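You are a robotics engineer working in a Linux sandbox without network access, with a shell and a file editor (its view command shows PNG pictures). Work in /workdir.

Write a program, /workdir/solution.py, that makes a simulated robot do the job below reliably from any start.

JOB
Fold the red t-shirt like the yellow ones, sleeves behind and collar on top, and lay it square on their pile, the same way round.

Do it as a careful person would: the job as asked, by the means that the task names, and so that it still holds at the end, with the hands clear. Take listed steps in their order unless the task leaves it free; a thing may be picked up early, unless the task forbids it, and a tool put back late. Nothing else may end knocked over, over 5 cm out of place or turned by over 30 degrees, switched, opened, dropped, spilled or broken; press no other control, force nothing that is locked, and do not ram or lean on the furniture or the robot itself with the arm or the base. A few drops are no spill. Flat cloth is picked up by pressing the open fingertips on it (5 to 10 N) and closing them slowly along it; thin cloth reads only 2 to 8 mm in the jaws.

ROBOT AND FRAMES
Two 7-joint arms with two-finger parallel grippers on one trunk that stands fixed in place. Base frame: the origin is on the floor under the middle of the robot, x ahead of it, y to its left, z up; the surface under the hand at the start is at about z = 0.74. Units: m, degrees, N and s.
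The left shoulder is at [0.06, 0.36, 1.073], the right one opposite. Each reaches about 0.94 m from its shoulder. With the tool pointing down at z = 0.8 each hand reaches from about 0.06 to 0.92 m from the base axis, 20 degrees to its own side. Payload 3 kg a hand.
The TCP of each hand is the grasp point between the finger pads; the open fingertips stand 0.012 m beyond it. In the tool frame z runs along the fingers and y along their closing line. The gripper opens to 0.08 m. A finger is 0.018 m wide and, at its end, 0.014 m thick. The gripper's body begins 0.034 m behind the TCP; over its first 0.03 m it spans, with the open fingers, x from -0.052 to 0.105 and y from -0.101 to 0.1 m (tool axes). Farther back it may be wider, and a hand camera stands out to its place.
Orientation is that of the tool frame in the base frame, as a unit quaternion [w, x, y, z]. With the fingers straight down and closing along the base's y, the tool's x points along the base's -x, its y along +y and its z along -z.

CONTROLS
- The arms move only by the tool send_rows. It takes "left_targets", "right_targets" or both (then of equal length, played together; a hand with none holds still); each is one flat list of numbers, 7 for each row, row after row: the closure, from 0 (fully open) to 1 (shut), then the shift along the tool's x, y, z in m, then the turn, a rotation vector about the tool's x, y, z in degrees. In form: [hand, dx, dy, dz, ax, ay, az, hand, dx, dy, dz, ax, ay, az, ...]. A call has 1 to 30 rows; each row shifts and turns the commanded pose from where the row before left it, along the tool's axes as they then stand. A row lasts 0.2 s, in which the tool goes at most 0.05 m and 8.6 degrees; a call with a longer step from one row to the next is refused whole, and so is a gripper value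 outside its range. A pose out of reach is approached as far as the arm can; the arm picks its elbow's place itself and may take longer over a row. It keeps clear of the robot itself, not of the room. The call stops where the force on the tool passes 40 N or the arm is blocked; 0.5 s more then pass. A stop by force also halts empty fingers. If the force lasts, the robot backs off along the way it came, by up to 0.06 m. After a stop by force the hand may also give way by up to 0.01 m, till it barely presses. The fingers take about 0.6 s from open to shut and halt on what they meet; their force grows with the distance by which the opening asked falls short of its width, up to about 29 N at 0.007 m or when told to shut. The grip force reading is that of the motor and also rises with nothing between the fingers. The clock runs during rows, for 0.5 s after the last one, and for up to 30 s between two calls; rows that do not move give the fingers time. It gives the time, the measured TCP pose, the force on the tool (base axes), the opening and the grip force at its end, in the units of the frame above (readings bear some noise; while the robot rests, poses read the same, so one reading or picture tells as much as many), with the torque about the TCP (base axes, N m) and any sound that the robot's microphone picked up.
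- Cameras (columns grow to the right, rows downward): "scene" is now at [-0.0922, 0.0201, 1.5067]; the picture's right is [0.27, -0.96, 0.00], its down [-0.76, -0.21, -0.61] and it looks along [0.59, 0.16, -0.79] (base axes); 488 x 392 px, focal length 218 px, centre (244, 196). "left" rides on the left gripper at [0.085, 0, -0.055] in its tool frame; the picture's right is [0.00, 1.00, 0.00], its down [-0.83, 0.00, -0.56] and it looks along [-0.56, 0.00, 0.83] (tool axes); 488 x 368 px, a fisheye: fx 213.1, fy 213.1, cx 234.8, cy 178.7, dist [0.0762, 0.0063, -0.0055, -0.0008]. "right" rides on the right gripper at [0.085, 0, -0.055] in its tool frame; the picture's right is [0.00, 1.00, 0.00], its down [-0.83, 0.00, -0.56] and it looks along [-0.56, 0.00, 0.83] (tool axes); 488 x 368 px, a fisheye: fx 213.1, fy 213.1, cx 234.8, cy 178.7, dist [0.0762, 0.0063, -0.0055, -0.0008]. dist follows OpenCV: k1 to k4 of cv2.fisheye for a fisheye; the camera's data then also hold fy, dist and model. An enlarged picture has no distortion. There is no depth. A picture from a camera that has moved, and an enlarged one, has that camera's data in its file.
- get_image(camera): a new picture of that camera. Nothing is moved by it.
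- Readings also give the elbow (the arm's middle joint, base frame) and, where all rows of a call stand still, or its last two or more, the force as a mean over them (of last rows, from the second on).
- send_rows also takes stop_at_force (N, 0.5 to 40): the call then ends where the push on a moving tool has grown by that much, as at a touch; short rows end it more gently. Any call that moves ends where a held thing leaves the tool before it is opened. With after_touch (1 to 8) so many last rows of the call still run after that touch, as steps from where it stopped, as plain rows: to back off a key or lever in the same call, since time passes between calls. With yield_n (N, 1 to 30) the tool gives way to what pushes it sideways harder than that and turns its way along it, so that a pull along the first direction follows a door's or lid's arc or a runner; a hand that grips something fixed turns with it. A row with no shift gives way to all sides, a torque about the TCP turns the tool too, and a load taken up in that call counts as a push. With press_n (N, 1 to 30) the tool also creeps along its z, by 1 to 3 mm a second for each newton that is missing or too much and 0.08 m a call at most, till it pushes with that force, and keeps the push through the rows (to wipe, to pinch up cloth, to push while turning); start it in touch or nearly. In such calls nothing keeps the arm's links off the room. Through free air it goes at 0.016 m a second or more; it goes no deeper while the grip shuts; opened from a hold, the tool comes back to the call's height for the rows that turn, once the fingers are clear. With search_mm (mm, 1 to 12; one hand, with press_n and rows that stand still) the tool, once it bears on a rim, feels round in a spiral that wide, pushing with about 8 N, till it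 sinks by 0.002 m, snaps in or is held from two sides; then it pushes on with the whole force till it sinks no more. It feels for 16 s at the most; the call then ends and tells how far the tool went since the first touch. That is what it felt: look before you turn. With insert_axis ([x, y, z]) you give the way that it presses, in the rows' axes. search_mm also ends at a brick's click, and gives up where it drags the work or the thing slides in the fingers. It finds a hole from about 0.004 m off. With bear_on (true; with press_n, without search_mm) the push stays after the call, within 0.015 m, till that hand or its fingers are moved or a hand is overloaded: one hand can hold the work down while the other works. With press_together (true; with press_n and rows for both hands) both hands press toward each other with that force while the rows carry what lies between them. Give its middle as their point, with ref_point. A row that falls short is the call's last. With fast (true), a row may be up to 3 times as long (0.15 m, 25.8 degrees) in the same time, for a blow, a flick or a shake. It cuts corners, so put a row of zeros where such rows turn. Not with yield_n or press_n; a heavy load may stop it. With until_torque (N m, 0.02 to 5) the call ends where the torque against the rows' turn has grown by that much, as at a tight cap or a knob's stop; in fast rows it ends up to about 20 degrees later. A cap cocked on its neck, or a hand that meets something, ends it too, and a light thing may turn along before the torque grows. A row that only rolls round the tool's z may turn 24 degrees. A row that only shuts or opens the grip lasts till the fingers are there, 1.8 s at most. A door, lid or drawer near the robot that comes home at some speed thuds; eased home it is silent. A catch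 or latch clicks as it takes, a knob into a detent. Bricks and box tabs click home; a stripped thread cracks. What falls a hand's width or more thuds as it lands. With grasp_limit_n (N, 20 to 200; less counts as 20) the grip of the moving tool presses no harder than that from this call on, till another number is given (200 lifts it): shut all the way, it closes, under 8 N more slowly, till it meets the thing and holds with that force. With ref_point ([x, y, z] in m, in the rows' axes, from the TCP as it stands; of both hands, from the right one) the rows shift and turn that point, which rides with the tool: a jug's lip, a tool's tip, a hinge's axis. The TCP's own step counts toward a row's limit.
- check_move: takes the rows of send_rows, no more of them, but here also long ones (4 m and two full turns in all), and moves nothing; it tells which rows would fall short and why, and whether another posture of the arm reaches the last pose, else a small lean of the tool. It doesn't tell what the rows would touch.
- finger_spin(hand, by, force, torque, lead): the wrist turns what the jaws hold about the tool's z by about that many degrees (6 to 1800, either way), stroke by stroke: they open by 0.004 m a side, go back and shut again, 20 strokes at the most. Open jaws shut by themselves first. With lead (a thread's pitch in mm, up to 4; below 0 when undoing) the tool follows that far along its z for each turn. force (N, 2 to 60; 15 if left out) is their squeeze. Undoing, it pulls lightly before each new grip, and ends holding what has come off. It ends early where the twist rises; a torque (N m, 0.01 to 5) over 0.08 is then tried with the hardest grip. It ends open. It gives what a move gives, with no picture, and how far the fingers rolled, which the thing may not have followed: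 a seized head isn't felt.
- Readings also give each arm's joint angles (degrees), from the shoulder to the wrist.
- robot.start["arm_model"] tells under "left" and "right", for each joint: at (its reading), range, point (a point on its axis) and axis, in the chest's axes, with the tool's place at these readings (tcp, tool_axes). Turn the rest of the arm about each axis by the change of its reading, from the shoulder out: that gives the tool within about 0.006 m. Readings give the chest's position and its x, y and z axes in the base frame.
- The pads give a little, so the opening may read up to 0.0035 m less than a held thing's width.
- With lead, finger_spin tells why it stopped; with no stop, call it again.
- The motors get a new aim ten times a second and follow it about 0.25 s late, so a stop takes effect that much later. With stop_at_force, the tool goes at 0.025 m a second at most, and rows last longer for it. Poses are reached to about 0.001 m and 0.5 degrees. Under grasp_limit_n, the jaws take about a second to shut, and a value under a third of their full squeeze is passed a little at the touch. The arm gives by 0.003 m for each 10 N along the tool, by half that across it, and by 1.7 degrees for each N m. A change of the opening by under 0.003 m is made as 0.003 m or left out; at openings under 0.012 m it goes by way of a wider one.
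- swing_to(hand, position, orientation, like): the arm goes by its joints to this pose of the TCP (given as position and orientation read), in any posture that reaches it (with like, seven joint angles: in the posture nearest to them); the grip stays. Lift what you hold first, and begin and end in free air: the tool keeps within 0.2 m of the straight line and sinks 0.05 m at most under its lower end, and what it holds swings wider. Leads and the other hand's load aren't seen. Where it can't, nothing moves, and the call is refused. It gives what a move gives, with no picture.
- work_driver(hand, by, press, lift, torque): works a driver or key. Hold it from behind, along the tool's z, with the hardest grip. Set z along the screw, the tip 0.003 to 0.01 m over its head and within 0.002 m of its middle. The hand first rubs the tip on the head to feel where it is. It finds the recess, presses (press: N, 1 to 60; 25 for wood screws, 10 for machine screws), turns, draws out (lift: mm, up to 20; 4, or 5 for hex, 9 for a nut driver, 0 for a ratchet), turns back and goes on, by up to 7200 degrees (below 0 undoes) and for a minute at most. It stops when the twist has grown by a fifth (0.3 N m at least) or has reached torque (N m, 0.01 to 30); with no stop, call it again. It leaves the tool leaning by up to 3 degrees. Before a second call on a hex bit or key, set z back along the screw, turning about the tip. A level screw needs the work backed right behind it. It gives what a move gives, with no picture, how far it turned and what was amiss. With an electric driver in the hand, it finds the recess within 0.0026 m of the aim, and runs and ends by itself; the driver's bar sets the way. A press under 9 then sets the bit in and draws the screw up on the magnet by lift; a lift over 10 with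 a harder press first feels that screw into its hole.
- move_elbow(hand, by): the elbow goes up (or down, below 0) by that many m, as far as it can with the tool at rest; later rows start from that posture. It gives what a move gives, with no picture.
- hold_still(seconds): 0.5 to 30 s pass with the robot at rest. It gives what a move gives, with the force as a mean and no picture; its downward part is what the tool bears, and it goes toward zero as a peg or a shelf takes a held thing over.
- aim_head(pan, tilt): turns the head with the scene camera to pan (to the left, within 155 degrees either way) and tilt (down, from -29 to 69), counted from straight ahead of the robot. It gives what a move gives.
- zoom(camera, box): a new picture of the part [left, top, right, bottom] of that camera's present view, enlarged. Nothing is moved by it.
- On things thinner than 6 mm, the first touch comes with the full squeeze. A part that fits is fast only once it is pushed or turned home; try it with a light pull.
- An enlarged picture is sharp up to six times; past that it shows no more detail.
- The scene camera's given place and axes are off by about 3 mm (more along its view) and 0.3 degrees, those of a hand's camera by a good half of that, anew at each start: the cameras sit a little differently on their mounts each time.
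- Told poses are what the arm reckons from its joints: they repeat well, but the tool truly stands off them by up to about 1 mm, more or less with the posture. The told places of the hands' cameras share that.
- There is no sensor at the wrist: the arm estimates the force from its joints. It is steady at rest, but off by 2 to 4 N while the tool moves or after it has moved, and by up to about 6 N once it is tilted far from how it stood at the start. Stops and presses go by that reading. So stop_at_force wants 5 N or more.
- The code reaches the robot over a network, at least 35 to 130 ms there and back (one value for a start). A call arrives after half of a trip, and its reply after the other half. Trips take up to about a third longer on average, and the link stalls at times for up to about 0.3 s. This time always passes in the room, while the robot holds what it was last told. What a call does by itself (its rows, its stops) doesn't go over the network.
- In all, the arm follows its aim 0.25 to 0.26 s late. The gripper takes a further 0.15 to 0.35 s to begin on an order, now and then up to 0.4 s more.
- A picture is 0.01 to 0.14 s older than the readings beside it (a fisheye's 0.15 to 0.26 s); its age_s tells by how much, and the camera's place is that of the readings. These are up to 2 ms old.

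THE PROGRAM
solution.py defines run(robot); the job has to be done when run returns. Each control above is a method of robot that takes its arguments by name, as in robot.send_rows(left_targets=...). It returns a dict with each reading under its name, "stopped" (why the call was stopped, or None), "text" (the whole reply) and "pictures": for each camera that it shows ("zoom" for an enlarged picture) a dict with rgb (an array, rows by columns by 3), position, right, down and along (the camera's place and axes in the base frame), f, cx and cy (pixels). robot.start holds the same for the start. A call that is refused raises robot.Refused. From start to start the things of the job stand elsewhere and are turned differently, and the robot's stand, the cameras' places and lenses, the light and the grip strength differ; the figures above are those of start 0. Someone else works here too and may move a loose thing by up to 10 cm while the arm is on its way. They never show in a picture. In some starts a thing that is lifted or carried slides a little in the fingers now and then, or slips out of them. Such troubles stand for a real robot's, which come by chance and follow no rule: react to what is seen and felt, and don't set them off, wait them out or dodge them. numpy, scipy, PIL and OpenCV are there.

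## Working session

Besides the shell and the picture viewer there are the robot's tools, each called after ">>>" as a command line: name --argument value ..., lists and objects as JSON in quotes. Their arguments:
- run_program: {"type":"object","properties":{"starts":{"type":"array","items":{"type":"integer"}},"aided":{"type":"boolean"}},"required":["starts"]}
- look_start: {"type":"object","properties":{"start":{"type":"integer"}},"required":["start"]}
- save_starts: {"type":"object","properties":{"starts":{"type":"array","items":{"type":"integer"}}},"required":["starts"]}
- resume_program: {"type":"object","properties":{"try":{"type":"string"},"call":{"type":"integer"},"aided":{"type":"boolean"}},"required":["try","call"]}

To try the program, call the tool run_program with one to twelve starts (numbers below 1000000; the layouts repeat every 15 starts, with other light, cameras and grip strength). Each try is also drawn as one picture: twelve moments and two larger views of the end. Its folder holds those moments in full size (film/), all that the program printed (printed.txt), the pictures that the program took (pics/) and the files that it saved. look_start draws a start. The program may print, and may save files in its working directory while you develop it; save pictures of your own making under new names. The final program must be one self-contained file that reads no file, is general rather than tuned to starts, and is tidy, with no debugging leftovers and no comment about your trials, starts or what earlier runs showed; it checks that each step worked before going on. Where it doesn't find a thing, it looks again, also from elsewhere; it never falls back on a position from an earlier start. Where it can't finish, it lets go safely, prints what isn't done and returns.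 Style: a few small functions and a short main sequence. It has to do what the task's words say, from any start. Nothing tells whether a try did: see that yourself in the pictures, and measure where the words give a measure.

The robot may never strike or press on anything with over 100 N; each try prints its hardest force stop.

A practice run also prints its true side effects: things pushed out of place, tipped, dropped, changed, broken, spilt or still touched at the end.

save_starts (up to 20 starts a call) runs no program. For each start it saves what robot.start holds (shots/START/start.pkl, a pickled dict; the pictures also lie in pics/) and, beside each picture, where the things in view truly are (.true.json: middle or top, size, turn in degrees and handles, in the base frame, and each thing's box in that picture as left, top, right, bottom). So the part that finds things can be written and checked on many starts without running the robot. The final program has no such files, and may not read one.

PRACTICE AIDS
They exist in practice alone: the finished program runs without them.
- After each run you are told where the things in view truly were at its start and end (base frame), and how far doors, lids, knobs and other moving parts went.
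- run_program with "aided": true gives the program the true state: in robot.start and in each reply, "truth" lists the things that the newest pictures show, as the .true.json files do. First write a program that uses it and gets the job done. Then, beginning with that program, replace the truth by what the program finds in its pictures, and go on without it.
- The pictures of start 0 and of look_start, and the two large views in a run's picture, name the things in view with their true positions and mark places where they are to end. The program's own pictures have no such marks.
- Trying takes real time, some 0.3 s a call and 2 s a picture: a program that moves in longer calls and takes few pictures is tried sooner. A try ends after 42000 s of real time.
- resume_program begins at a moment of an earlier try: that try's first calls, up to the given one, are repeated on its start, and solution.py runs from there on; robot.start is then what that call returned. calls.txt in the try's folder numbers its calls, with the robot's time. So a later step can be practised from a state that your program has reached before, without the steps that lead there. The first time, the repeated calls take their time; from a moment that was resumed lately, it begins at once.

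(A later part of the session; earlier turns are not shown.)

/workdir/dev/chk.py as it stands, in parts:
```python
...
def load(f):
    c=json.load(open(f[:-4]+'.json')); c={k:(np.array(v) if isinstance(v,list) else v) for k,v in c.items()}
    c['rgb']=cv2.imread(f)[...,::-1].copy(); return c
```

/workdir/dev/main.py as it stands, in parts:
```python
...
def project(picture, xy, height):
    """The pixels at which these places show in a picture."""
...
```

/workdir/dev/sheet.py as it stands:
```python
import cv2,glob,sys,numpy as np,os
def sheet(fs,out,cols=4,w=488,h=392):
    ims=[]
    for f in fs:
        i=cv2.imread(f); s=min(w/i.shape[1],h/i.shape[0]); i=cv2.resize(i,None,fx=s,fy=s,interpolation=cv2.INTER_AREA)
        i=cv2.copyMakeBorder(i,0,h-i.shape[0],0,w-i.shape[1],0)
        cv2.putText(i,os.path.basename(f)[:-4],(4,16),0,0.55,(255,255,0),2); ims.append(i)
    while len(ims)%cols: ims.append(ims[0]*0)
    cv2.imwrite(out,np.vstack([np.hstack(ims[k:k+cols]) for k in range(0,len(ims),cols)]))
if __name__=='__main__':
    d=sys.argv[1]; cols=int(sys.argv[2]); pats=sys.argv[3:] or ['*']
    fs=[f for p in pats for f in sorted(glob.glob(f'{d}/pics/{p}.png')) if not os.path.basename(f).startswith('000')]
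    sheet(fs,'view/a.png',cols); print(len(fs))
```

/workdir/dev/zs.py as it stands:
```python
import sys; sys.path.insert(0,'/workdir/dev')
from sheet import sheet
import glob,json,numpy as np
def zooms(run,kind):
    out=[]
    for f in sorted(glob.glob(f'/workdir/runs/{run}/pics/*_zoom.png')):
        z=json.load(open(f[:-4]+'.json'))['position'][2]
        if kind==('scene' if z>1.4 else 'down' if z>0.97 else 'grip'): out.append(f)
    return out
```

View /workdir/view/a.png

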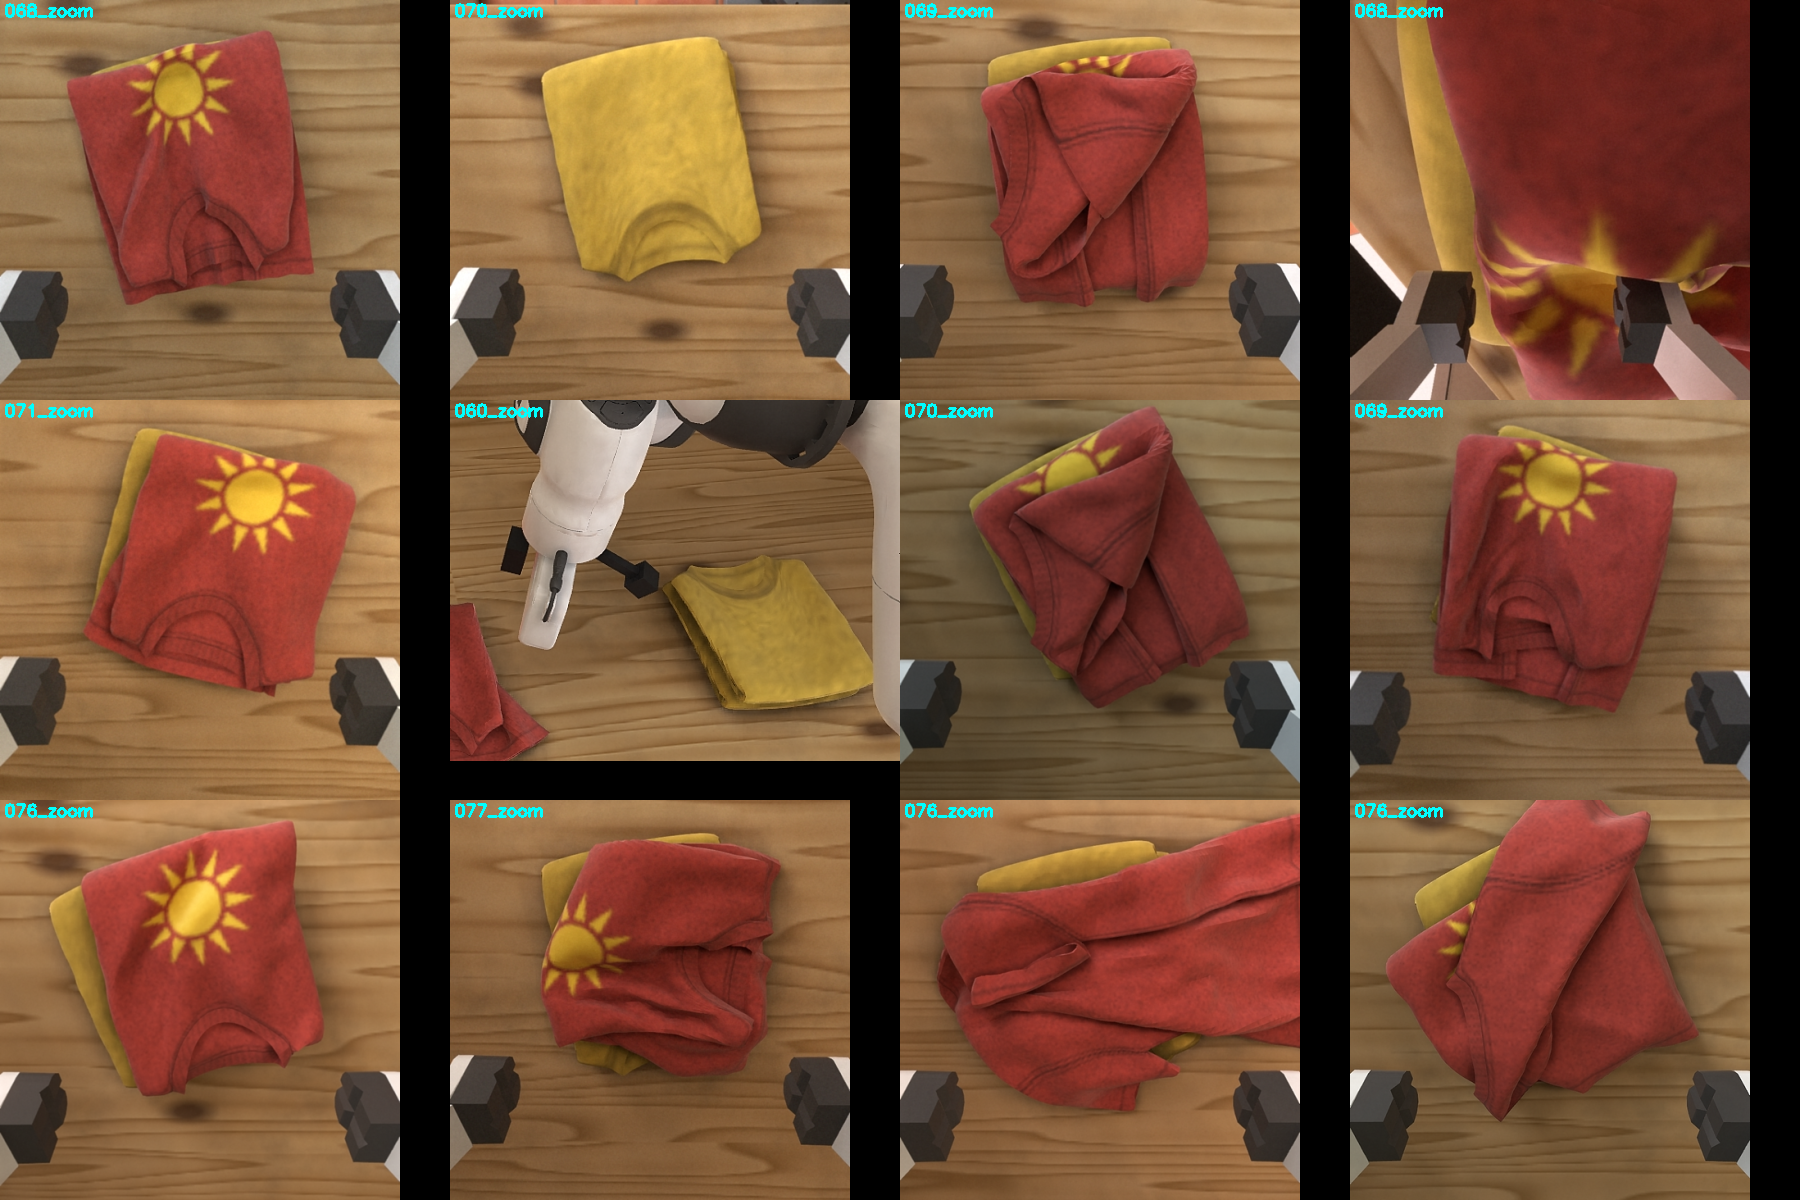

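View /workdir/view/b.png

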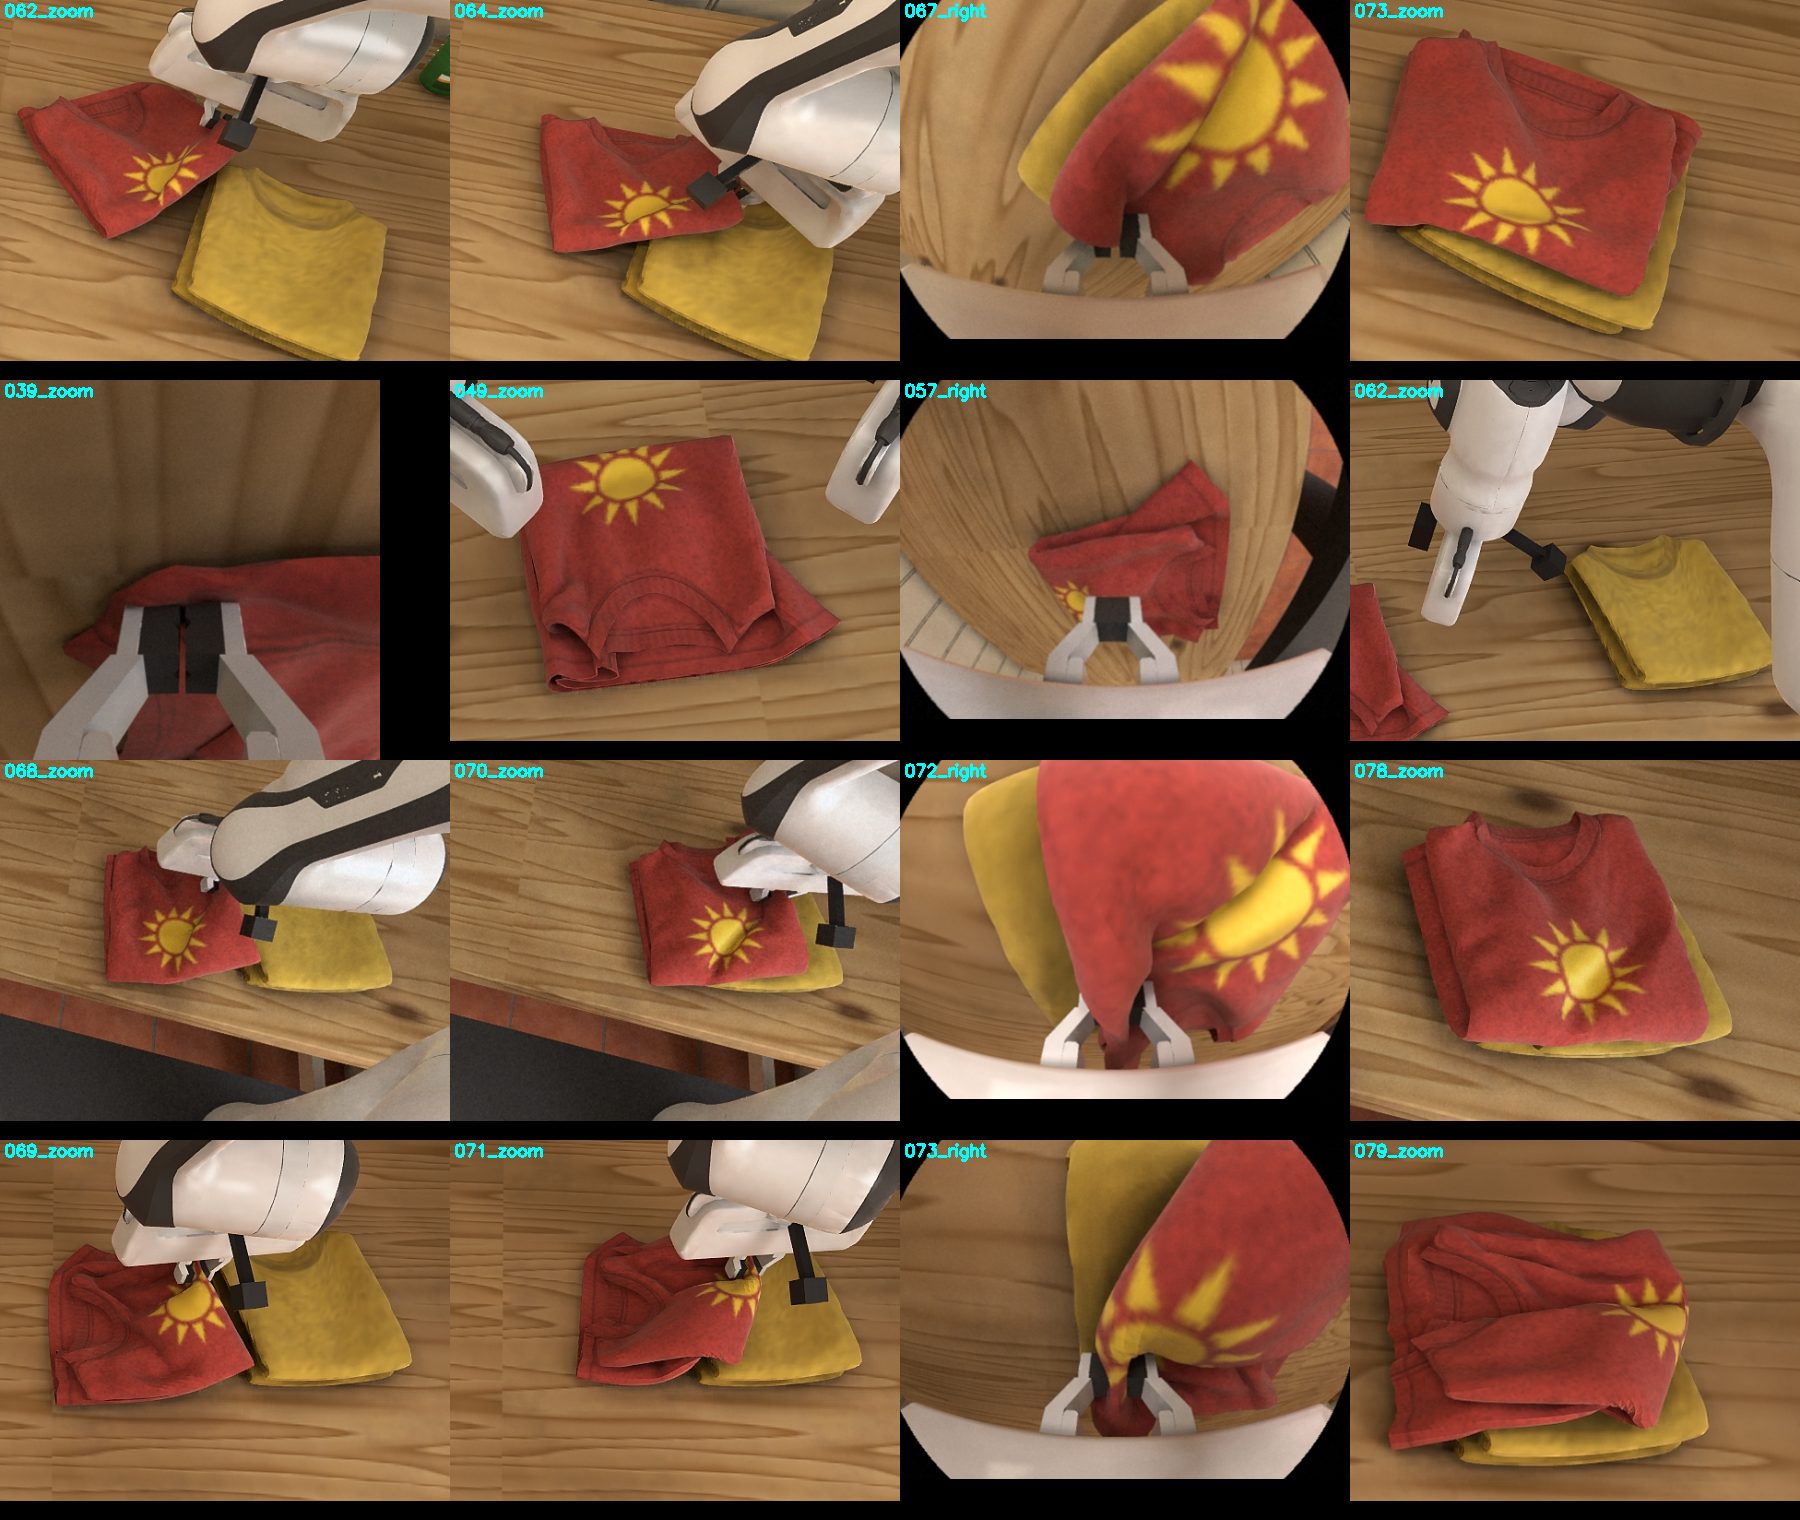

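```bash
cd /workdir && cat > dev/fk.py <<'E'
import pickle,numpy as np,re,glob
from scipy.spatial.transform import Rotation as Rot
np.set_printoptions(precision=3,suppress=True,linewidth=170)
S=pickle.load(open('/workdir/shots/0/start.pkl','rb')); M=S['arm_model']; C=np.array(S['chest position'])
def fk(h,q):
    m=M[h]; J=m['joints']; R=Rot.identity(); t=np.zeros(3); pts=[]; ax=[]
    for j,a in zip(J,q):
        p=np.array(j['point']); k=np.array(j['axis']); pts.append(R.apply(p)+t); ax.append(R.apply(k))
        r=Rot.from_rotvec(k*(a-j['at']),degrees=True); t=t+R.apply(p-r.apply(p)); R=R*r
    return np.array(pts)+C,np.array(ax),R.apply(m['tcp'])+t+C,R.apply(np.array(m['tool_axes']))
E
python3 - <<'E'
import pickle
S=pickle.load(open('/workdir/shots/0/start.pkl','rb')); print(S['arm_model']['right']); print([k for k in S])
E
```

```text
{'at': [9.75, 14.69, 4.59, 104.32, -1.33, 61.03, 14.82], 'range': [[-164.0, 164.0], [-99.0, 99.0], [-164.0, 164.0], [6.0, 174.0], [-164.0, 164.0], [-33.0, 179.0], [-209.0, 119.0]], 'point': [[0.06, -0.36, 0.0], [0.06, -0.36, 0.0], [0.139, -0.3464, 0.3057], [0.2162, -0.3265, 0.2848], [0.5801, -0.2321, 0.1711], [0.5801, -0.2321, 0.1711], [0.6652, -0.2095, 0.0641]], 'axis': [[0.0, 0.0, 1.0], [-0.1694, 0.9856, 0.0], [0.2499, 0.0429, 0.9673], [-0.2451, 0.9693, 0.0203], [0.8458, 0.224, -0.4842], [-0.256, 0.9667, 0.0], [0.0002, 0.0001, -1.0]], 'slides': [False, False, False, False, False, False, False], 'tcp': [0.6652, -0.2095, -0.0359], 'tool_axes': [[-1.0, -0.0003, -0.0002], [-0.0003, 1.0, 0.0001], [0.0002, 0.0001, -1.0]]}
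['stopped', 'text', 'time', 'left_position', 'left_orientation', 'left_force', 'left_ft_torque', 'left_width', 'left_grip_force', 'left_joint angles', 'left_elbow', 'right_position', 'right_orientation', 'right_force', 'right_ft_torque', 'right_width', 'right_grip_force', 'right_joint angles', 'right_elbow', 'chest position', 'chest axes', 'head pan, tilt', 'pictures', 'arm_model']
```

```bash
cd /workdir && cat > dev/fk.py <<'E'
import pickle,numpy as np,re,glob
from scipy.spatial.transform import Rotation as Rot
np.set_printoptions(precision=3,suppress=True,linewidth=190)
S=pickle.load(open('/workdir/shots/0/start.pkl','rb')); M=S['arm_model']; C=np.array(S['chest position'])
def fk(h,q):
    m=M[h]; R=Rot.identity(); t=np.zeros(3); pts=[]; ax=[]
    for p,k,a0,a in zip(m['point'],m['axis'],m['at'],q):
        p=np.array(p); k=np.array(k); pts.append(R.apply(p)+t); ax.append(R.apply(k))
        r=Rot.from_rotvec(k*(a-a0),degrees=True); t=t+R.apply(p-r.apply(p)); R=R*r
    return np.array(pts)+C,np.array(ax),R.apply(m['tcp'])+t+C,R.apply(np.array(m['tool_axes']))
def segs(h,q):
    P,A,tcp,T=fk(h,q); z=T[2]
    e2=P[4]-0.384*A[4]
    return dict(upper=(P[1],P[2]),elbow=(P[3]-0.05*A[3],P[3]+0.05*A[3]),fore=(e2,P[4]),w6=(P[4]-0.02*A[5],P[4]+0.06*A[5]),w7=(tcp-0.27*z,tcp-0.1*z),
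                hand=(tcp-0.07*z-0.08*T[1],tcp-0.07*z+0.08*T[1]),cam=(tcp-0.055*z+0.085*T[0],tcp-0.1*z+0.05*T[0]))
def sd(a,b):
    t=np.linspace(0,1,25)[:,None]; A=a[0]+t*(a[1]-a[0]); B=b[0]+t*(b[1]-b[0]); return np.linalg.norm(A[:,None]-B[None],axis=2).min()
def states(f):
    q={}
    for l in open(f):
        if l.startswith('  ['):
            for h,v in re.findall(r'([LR]) \[[^\]]*\] w=\S+ g=\S+ Fz=\S+ q=\[([^\]]*)\]',l): q[h]=[float(x)+0.5*np.sign(float(x)) for x in v.split(',')]
            if len(q)==2: yield l,dict(q)
if __name__=='__main__':
    import sys
    for f in sorted(glob.glob(f'/workdir/runs/{sys.argv[1]}_start*/log.txt')):
        for l,q in states(f):
            a,b=segs('left',q['L']),segs('right',q['R'])
            d=sorted((sd(a[i],b[j]),i,j) for i in a for j in b)
            if 'FAILED None' in l or d[0][0]<0.17: print(f.split('/')[-2],l[3:9],'FAIL' if 'FAILED' in l else '    ',' '.join(f'{i}-{j}:{v:.3f}' for v,i,j in d[:3]))
E
python3 - <<'E'
exec(open('/workdir/dev/fk.py').read().split("if __name__")[0])
P,A,t,T=fk('right',[12,50,31,97,-36,42,22]); print(P,t); print(np.linalg.norm(P[4]-P[3]),np.linalg.norm(P[6]-t),np.linalg.norm(P[6]-P[5]))
E
python3 dev/fk.py 008
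```

```text
[[ 0.06  -0.36   1.073]
 [ 0.06  -0.36   1.073]
 [ 0.297 -0.31   1.276]
 [ 0.332 -0.259  1.222]
 [ 0.528 -0.011  0.988]
 [ 0.528 -0.011  0.988]
 [ 0.572  0.067  0.882]] [0.574 0.068 0.782]
0.3927623454456907 0.10000000000000009 0.13857045139567106
008_start15 41.1 5 FAIL w7-w6:0.127 w7-fore:0.153 fore-cam:0.174
008_start15 45.9 5      fore-cam:0.030 fore-hand:0.057 fore-w7:0.085
008_start15 55.7 5      w7-w6:0.125 w7-fore:0.142 fore-cam:0.192
008_start15 56.7 5      w7-w6:0.125 w7-fore:0.152 w7-cam:0.193
008_start15 60.3 7      w7-w6:0.132 w7-fore:0.156 w7-cam:0.199
008_start15 64.9 8      w7-w6:0.134 w7-fore:0.146 w6-w6:0.188
008_start15 72.7 1      w7-w6:0.114 fore-cam:0.156 w7-fore:0.157
008_start15 74.2 1 FAIL w7-w6:0.108 fore-cam:0.146 w7-fore:0.163
008_start15 83.4 1      fore-w7:0.017 hand-w7:0.019 cam-w7:0.022
008_start15 85.7 1      cam-w7:0.005 fore-w7:0.048 hand-w7:0.053
008_start15 87.4 1      cam-w7:0.012 cam-cam:0.025 w6-w7:0.030
008_start15 96.1 1      fore-hand:0.117 hand-hand:0.133 fore-w7:0.136
008_start15 97.5 1      fore-hand:0.124 hand-hand:0.136 fore-w7:0.141
008_start15 100.8       fore-hand:0.127 hand-hand:0.143 fore-w7:0.144
008_start15 102.5       fore-hand:0.143 hand-hand:0.149 w7-hand:0.153
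008_start15 103.5       fore-hand:0.130 hand-hand:0.144 fore-w7:0.147
008_start15 107.0       fore-hand:0.116 hand-hand:0.128 fore-w7:0.136
008_start15 112.2       hand-hand:0.139 w7-hand:0.145 w7-w7:0.147
008_start15 119.6       hand-hand:0.146 fore-hand:0.147 hand-w7:0.152
008_start16 36.7 4      w7-w6:0.129 w7-fore:0.168 w7-cam:0.199
008_start16 37.9 4      w7-w6:0.131 w7-fore:0.176 w7-cam:0.196
008_start16 41.3 5      w7-w6:0.142 w7-fore:0.182 w7-cam:0.205
008_start16 45.1 6      w7-w6:0.134 w7-fore:0.152 w6-w6:0.186
008_start16 48.2 7      w7-w6:0.119 w7-fore:0.161 fore-cam:0.161
008_start16 49.1 7 FAIL w7-w6:0.117 fore-cam:0.156 w7-fore:0.170
008_start16 57.0 8      fore-hand:0.136 fore-w7:0.166 hand-hand:0.168
008_start16 58.2 8      fore-hand:0.133 fore-w7:0.161 hand-hand:0.168
008_start16 61.8 9      fore-hand:0.130 hand-hand:0.156 fore-w7:0.157
008_start16 67.4 1      hand-hand:0.164 hand-w7:0.171 w7-hand:0.172
008_start16 70.0 1      hand-hand:0.162 fore-hand:0.167 w7-hand:0.170
008_start16 79.0 1      w7-hand:0.163 fore-hand:0.205 w7-w7:0.247
008_start16 80.2 1      w7-hand:0.166 fore-hand:0.224 w7-cam:0.249
008_start16 98.3 2 FAIL hand-hand:0.553 cam-hand:0.571 elbow-elbow:0.586
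008_start16 99.7 2 FAIL hand-hand:0.550 cam-hand:0.566 w7-hand:0.582
008_start16 110.0       hand-hand:0.057 hand-cam:0.113 hand-w7:0.125
008_start16 111.1       hand-hand:0.059 hand-cam:0.105 hand-w7:0.115
008_start16 114.9       hand-hand:0.066 hand-cam:0.092 hand-w7:0.107
008_start17 53.8 9      w7-fore:0.159 w6-w6:0.172 w7-w6:0.188
008_start17 61.0 9      fore-hand:0.120 fore-w7:0.165 hand-hand:0.169
008_start17 62.4 1      fore-hand:0.111 fore-w7:0.157 hand-hand:0.163
008_start17 65.8 1      fore-hand:0.111 fore-w7:0.152 hand-hand:0.157
008_start17 71.0 1      hand-hand:0.154 hand-w7:0.164 w7-hand:0.164
008_start17 73.8 1      hand-hand:0.160 w7-hand:0.169 hand-w7:0.170
008_start18 35.0 4      w7-w6:0.155 w7-fore:0.162 w6-w6:0.200
008_start18 36.1 4      w7-w6:0.147 w7-fore:0.157 w6-w6:0.188
008_start18 40.2 5      w7-w6:0.161 w7-fore:0.168 w6-w6:0.199
008_start18 44.0 7      w7-fore:0.136 w7-w6:0.147 w6-w6:0.149
008_start18 46.3 8 FAIL w7-w6:0.142 w6-w6:0.148 w7-fore:0.151
008_start18 47.2 8 FAIL w7-w6:0.116 w7-fore:0.151 w6-w6:0.160
008_start18 50.7 9 FAIL w7-w6:0.113 w7-fore:0.154 w7-cam:0.175
008_start18 51.6 9 FAIL w7-w6:0.109 w7-fore:0.161 w7-cam:0.174
008_start19 36.9 4      w7-w6:0.154 w7-fore:0.181 fore-cam:0.198
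008_start19 37.9 4      w7-w6:0.163 w7-fore:0.194 hand-cam:0.212
008_start19 45.8 7      w7-w6:0.165 w7-fore:0.172 w6-w6:0.197
008_start19 52.7 9      w7-w6:0.149 w7-fore:0.165 fore-cam:0.192
008_start19 59.7 9      fore-hand:0.126 hand-hand:0.159 fore-w7:0.160
008_start19 60.8 1      fore-hand:0.136 hand-hand:0.170 fore-w7:0.171
008_start19 64.0 1      fore-hand:0.119 hand-hand:0.153 fore-w7:0.155
008_start19 69.1 1      hand-hand:0.167 w7-hand:0.175 hand-w7:0.175
008_start19 71.6 1      hand-hand:0.169 fore-hand:0.175 hand-w7:0.176
008_start19 80.6 1      w7-hand:0.144 fore-hand:0.193 w7-w7:0.228
008_start19 81.7 1      w7-hand:0.139 fore-hand:0.207 w7-cam:0.213
008_start19 109.2       hand-w7:0.115 hand-w6:0.190 w7-w7:0.199
008_start19 110.2       hand-w7:0.134 hand-w6:0.212 cam-w7:0.219
008_start19 114.3       hand-w7:0.115 cam-w7:0.191 w7-w7:0.198
008_start21 42.3 6      w7-fore:0.147 w6-w6:0.153 w6-fore:0.186
008_start21 44.9 7      w7-fore:0.129 w6-w6:0.149 w7-w6:0.176
008_start21 53.5 7      fore-hand:0.128 fore-w7:0.162 hand-hand:0.167
008_start21 54.8 7      fore-hand:0.131 fore-w7:0.167 hand-hand:0.174
008_start21 58.4 9      fore-hand:0.130 fore-w7:0.161 hand-hand:0.162
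008_start21 63.4 1      hand-hand:0.158 w7-hand:0.166 hand-w7:0.167
008_start21 66.8 1      hand-hand:0.161 hand-w7:0.169 w7-hand:0.169
008_start22 34.4 4      w7-fore:0.137 w6-w6:0.178 w6-fore:0.190
008_start22 35.5 4      w7-fore:0.145 w6-w6:0.182 w6-fore:0.189
008_start22 39.5 5      w7-fore:0.148 w6-w6:0.186 w6-fore:0.193
008_start22 43.5 7      w7-fore:0.136 w6-w6:0.140 w6-fore:0.145
008_start22 50.4 9      w7-fore:0.118 w6-w6:0.129 w6-fore:0.144
008_start22 52.0 9 FAIL w6-w6:0.118 w7-fore:0.135 w7-w6:0.142
008_start22 60.7 9      w7-w6:0.095 fore-cam:0.099 w7-fore:0.103
008_start22 61.7 9      w7-w6:0.103 hand-w6:0.103 fore-w6:0.106
008_start22 65.0 1      w7-w6:0.093 fore-w6:0.095 hand-w6:0.095
008_start22 68.0 1      w7-fore:0.091 w7-w6:0.094 fore-w6:0.098
008_start22 70.4 1      w7-fore:0.070 w6-w6:0.077 w7-w6:0.094
008_start22 113.7  FAIL fore-cam:0.108 hand-cam:0.117 w7-w6:0.124
008_start22 116.2       fore-cam:0.071 hand-cam:0.113 w7-w6:0.124
008_start22 121.5  FAIL hand-cam:0.109 fore-cam:0.109 w7-w6:0.123
008_start22 124.4  FAIL fore-cam:0.115 hand-cam:0.115 w7-w6:0.125
008_start24 16.8 5      w6-w7:0.156 fore-w7:0.173 cam-w7:0.192
008_start24 17.9 6      w6-w7:0.153 fore-w7:0.171 cam-w7:0.188
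008_start24 21.9 2      w6-w7:0.161 fore-w7:0.178 cam-w7:0.196
008_start24 26.4 3      w6-w7:0.157 fore-w7:0.174 cam-w7:0.201
008_start24 29.6 4      w6-w7:0.153 fore-w7:0.171 cam-w7:0.181
008_start24 48.2 7      w6-w6:0.169 w7-fore:0.179 w6-fore:0.207
008_start24 50.7 8      w7-fore:0.164 w6-w6:0.171 w7-w6:0.193
008_start24 57.8 8      fore-hand:0.116 fore-w7:0.163 hand-hand:0.184
008_start24 59.0 8      fore-hand:0.112 fore-w7:0.154 hand-hand:0.171
008_start24 62.3 1      fore-hand:0.105 fore-w7:0.149 hand-hand:0.161
008_start24 67.5 1      hand-hand:0.166 w7-hand:0.173 hand-w7:0.175
008_start24 70.5 1      w7-w6:0.160 hand-hand:0.172 hand-w7:0.179
008_start25 52.2 7      fore-hand:0.107 fore-w7:0.144 hand-hand:0.153
008_start25 53.4 7      fore-hand:0.115 fore-w7:0.153 hand-hand:0.155
008_start25 57.2 9      fore-hand:0.104 fore-w7:0.136 hand-hand:0.140
008_start25 62.3 1      hand-hand:0.158 hand-w7:0.165 w7-hand:0.166
008_start25 64.7 1      hand-hand:0.149 w7-hand:0.157 hand-w7:0.157
008_start25 73.4 1      w7-hand:0.160 fore-hand:0.220 w7-w7:0.244
008_start25 74.5 1      w7-hand:0.152 fore-hand:0.228 w7-cam:0.236
008_start27 36.4 4      w7-w6:0.165 w7-fore:0.169 w6-w6:0.202
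008_start27 37.6 4      w7-fore:0.168 w7-w6:0.170 w6-w6:0.201
008_start27 45.1 6      w7-fore:0.142 w6-w6:0.167 w7-w6:0.172
008_start27 47.8 7      w7-fore:0.144 w7-w6:0.152 w6-w6:0.181
008_start27 67.5 9      fore-hand:0.129 hand-hand:0.156 fore-w7:0.157
008_start27 68.6 9      fore-hand:0.142 hand-hand:0.169 fore-w7:0.171
008_start27 72.0 1      fore-hand:0.150 hand-hand:0.170 fore-w7:0.174
008_start27 73.8 1      fore-hand:0.154 hand-hand:0.169 w7-hand:0.174
008_start27 74.8 1      fore-hand:0.149 fore-w7:0.175 hand-hand:0.176
008_start27 78.4 1      fore-hand:0.151 hand-hand:0.178 fore-w7:0.181
008_start27 83.5 1      hand-hand:0.153 hand-w7:0.164 w7-hand:0.164
008_start27 86.8 1      hand-hand:0.166 fore-hand:0.167 hand-w7:0.175
008_start28 17.1 5      w6-w7:0.163 fore-w7:0.180 cam-w7:0.199
008_start28 18.5 7      w6-w7:0.168 fore-w7:0.185 cam-w7:0.200
008_start28 26.9 3      w6-w7:0.145 fore-w7:0.156 cam-w7:0.200
008_start28 30.3 4 FAIL w6-w7:0.122 fore-w7:0.124 cam-w7:0.181
008_start28 31.3 4 FAIL w6-w7:0.106 fore-w7:0.111 cam-w7:0.172
008_start28 55.6 9      w6-w6:0.160 w7-fore:0.202 w7-w6:0.205
008_start28 59.2 1      w6-w6:0.168 w7-fore:0.180 w7-w6:0.188
008_start28 68.2 1      fore-hand:0.132 fore-w7:0.164 hand-hand:0.177
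008_start28 70.5 1      fore-hand:0.145 fore-w7:0.169 hand-hand:0.180
008_start28 74.6 1      fore-hand:0.144 fore-w7:0.164 hand-hand:0.168
008_start28 97.4 2 FAIL w7-hand:0.061 fore-hand:0.101 w7-w7:0.137
008_start28 100.9       fore-hand:0.020 w7-hand:0.067 fore-w7:0.089
```

```bash
cd /workdir && cat dev/chk.py; python3 - <<'E'
exec(open('/workdir/dev/chk.py').read())
import glob,json
ims=[]
for n in range(15):
    p=load(f'/workdir/shots/{n}/pics/000_scene.png')
    xs=np.arange(1.2,0.1,-0.004); ys=np.arange(0.7,-0.95,-0.004)
    g=np.stack(np.meshgrid(xs,ys,indexing='ij'),-1)
    im=cv2.remap(p['rgb'][...,::-1].copy(),project(p,g,0).astype(np.float32),None,cv2.INTER_LINEAR)
    for x in (0.2,0.4,0.6,0.8,1.0): cv2.line(im,(0,int((1.2-x)/0.004)),(im.shape[1],int((1.2-x)/0.004)),(255,255,0),1)
    for y in (0,-0.4,-0.8): cv2.line(im,(int((0.7-y)/0.004),0),(int((0.7-y)/0.004),im.shape[0]),(255,255,0),1)
    cv2.putText(im,str(n),(4,20),0,0.7,(255,255,255),2); ims.append(im)
    if n==0: print([t['name'] for t in json.load(open(f'/workdir/shots/{n}/pics/000_scene.true.json'))['things']])
ims.append(ims[0]*0)
cv2.imwrite('view/a.png',np.vstack([np.hstack(ims[k:k+4]) for k in range(0,16,4)]))
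E
```

```text
import json,cv2,numpy as np,glob,pickle
exec(open('/workdir/dev/main.py').read())
np.set_printoptions(precision=3,suppress=True)
def load(f):
    c=json.load(open(f[:-4]+'.json')); c={k:(np.array(v) if isinstance(v,list) else v) for k,v in c.items()}
    c['rgb']=cv2.imread(f)[...,::-1].copy(); return c
['small red t-shirt', 'folded yellow t-shirt', 'folded yellow t-shirt']
```

View /workdir/view/a.png

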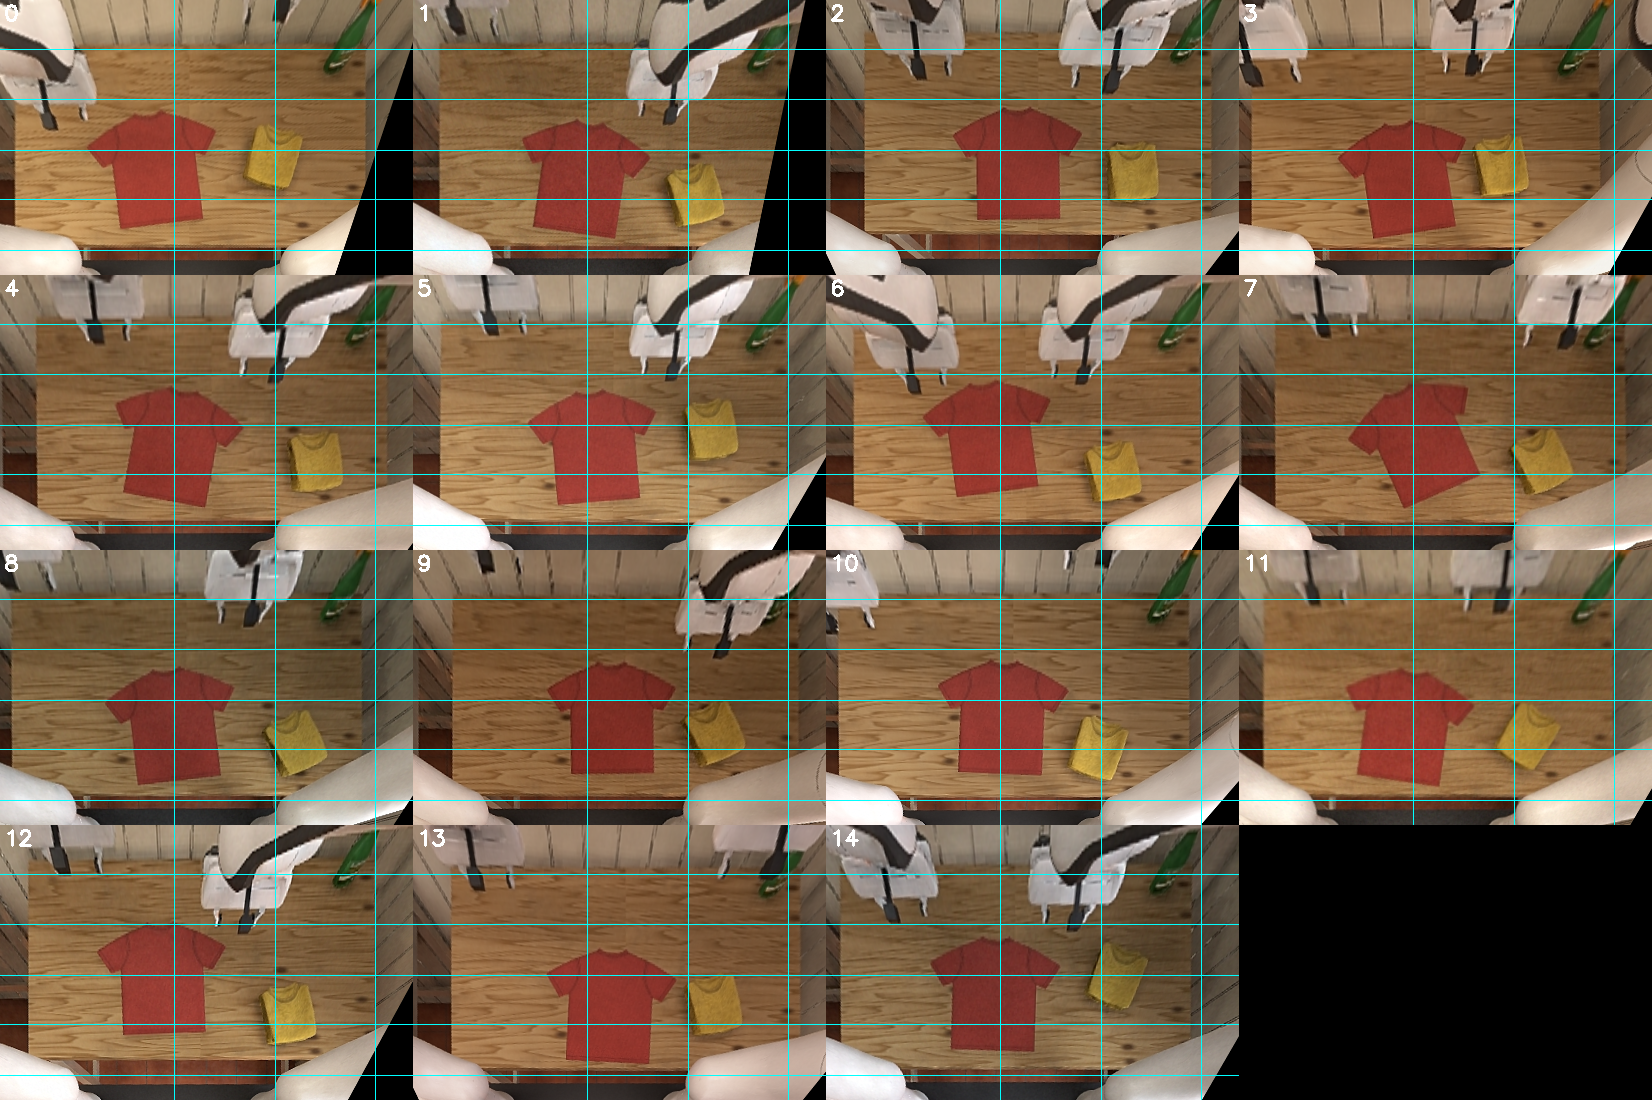

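```bash
cd /workdir && python3 - <<'E'
exec(open('dev/zs.py').read())
fs=[]
for n in (15,27,16,17,19,21,24,25,28):
    g=zooms(f'008_start{n}','grip'); k=3 if n in(15,27) else 2
    fs+=g[:k]
sheet(fs,'view/a.png',6,320,260)
E
grep -A3 -B4 "0.005, 7" runs/008_start{16,24}/log.txt | grep -E "shift|press" | cut -c1-220
```

```text
runs/008_start16/log.txt-shift [-0.001 -0.003]
runs/008_start16/log.txt-shift [ 0.001 -0.003]
runs/008_start16/log.txt-  [61.8 937s n=13 press] L [0.66  0.076 0.757] w=6.1 g=17 Fz=7.5 q=[3, 50, 22, 95, -14, 40, -68] | R [ 0.638 -0.069  0.757] w=2.0 g=44 Fz=6.9 q=[10, 46, 16, 102, -3, 32, -57] 
runs/008_start24/log.txt-shift [-0.003  0.006]
runs/008_start24/log.txt-shift [-0.001  0.011]
runs/008_start24/log.txt-  [62.3 1018s n=12 press] L [ 0.703 -0.02   0.757] w=2.0 g=12 Fz=6.1 q=[17, 62, 16, 70, -7, 48, -59] | R [ 0.703 -0.17   0.757] w=2.2 g=12 Fz=7.1 q=[-4, 51, 22, 93, -13, 41, -70] 
```

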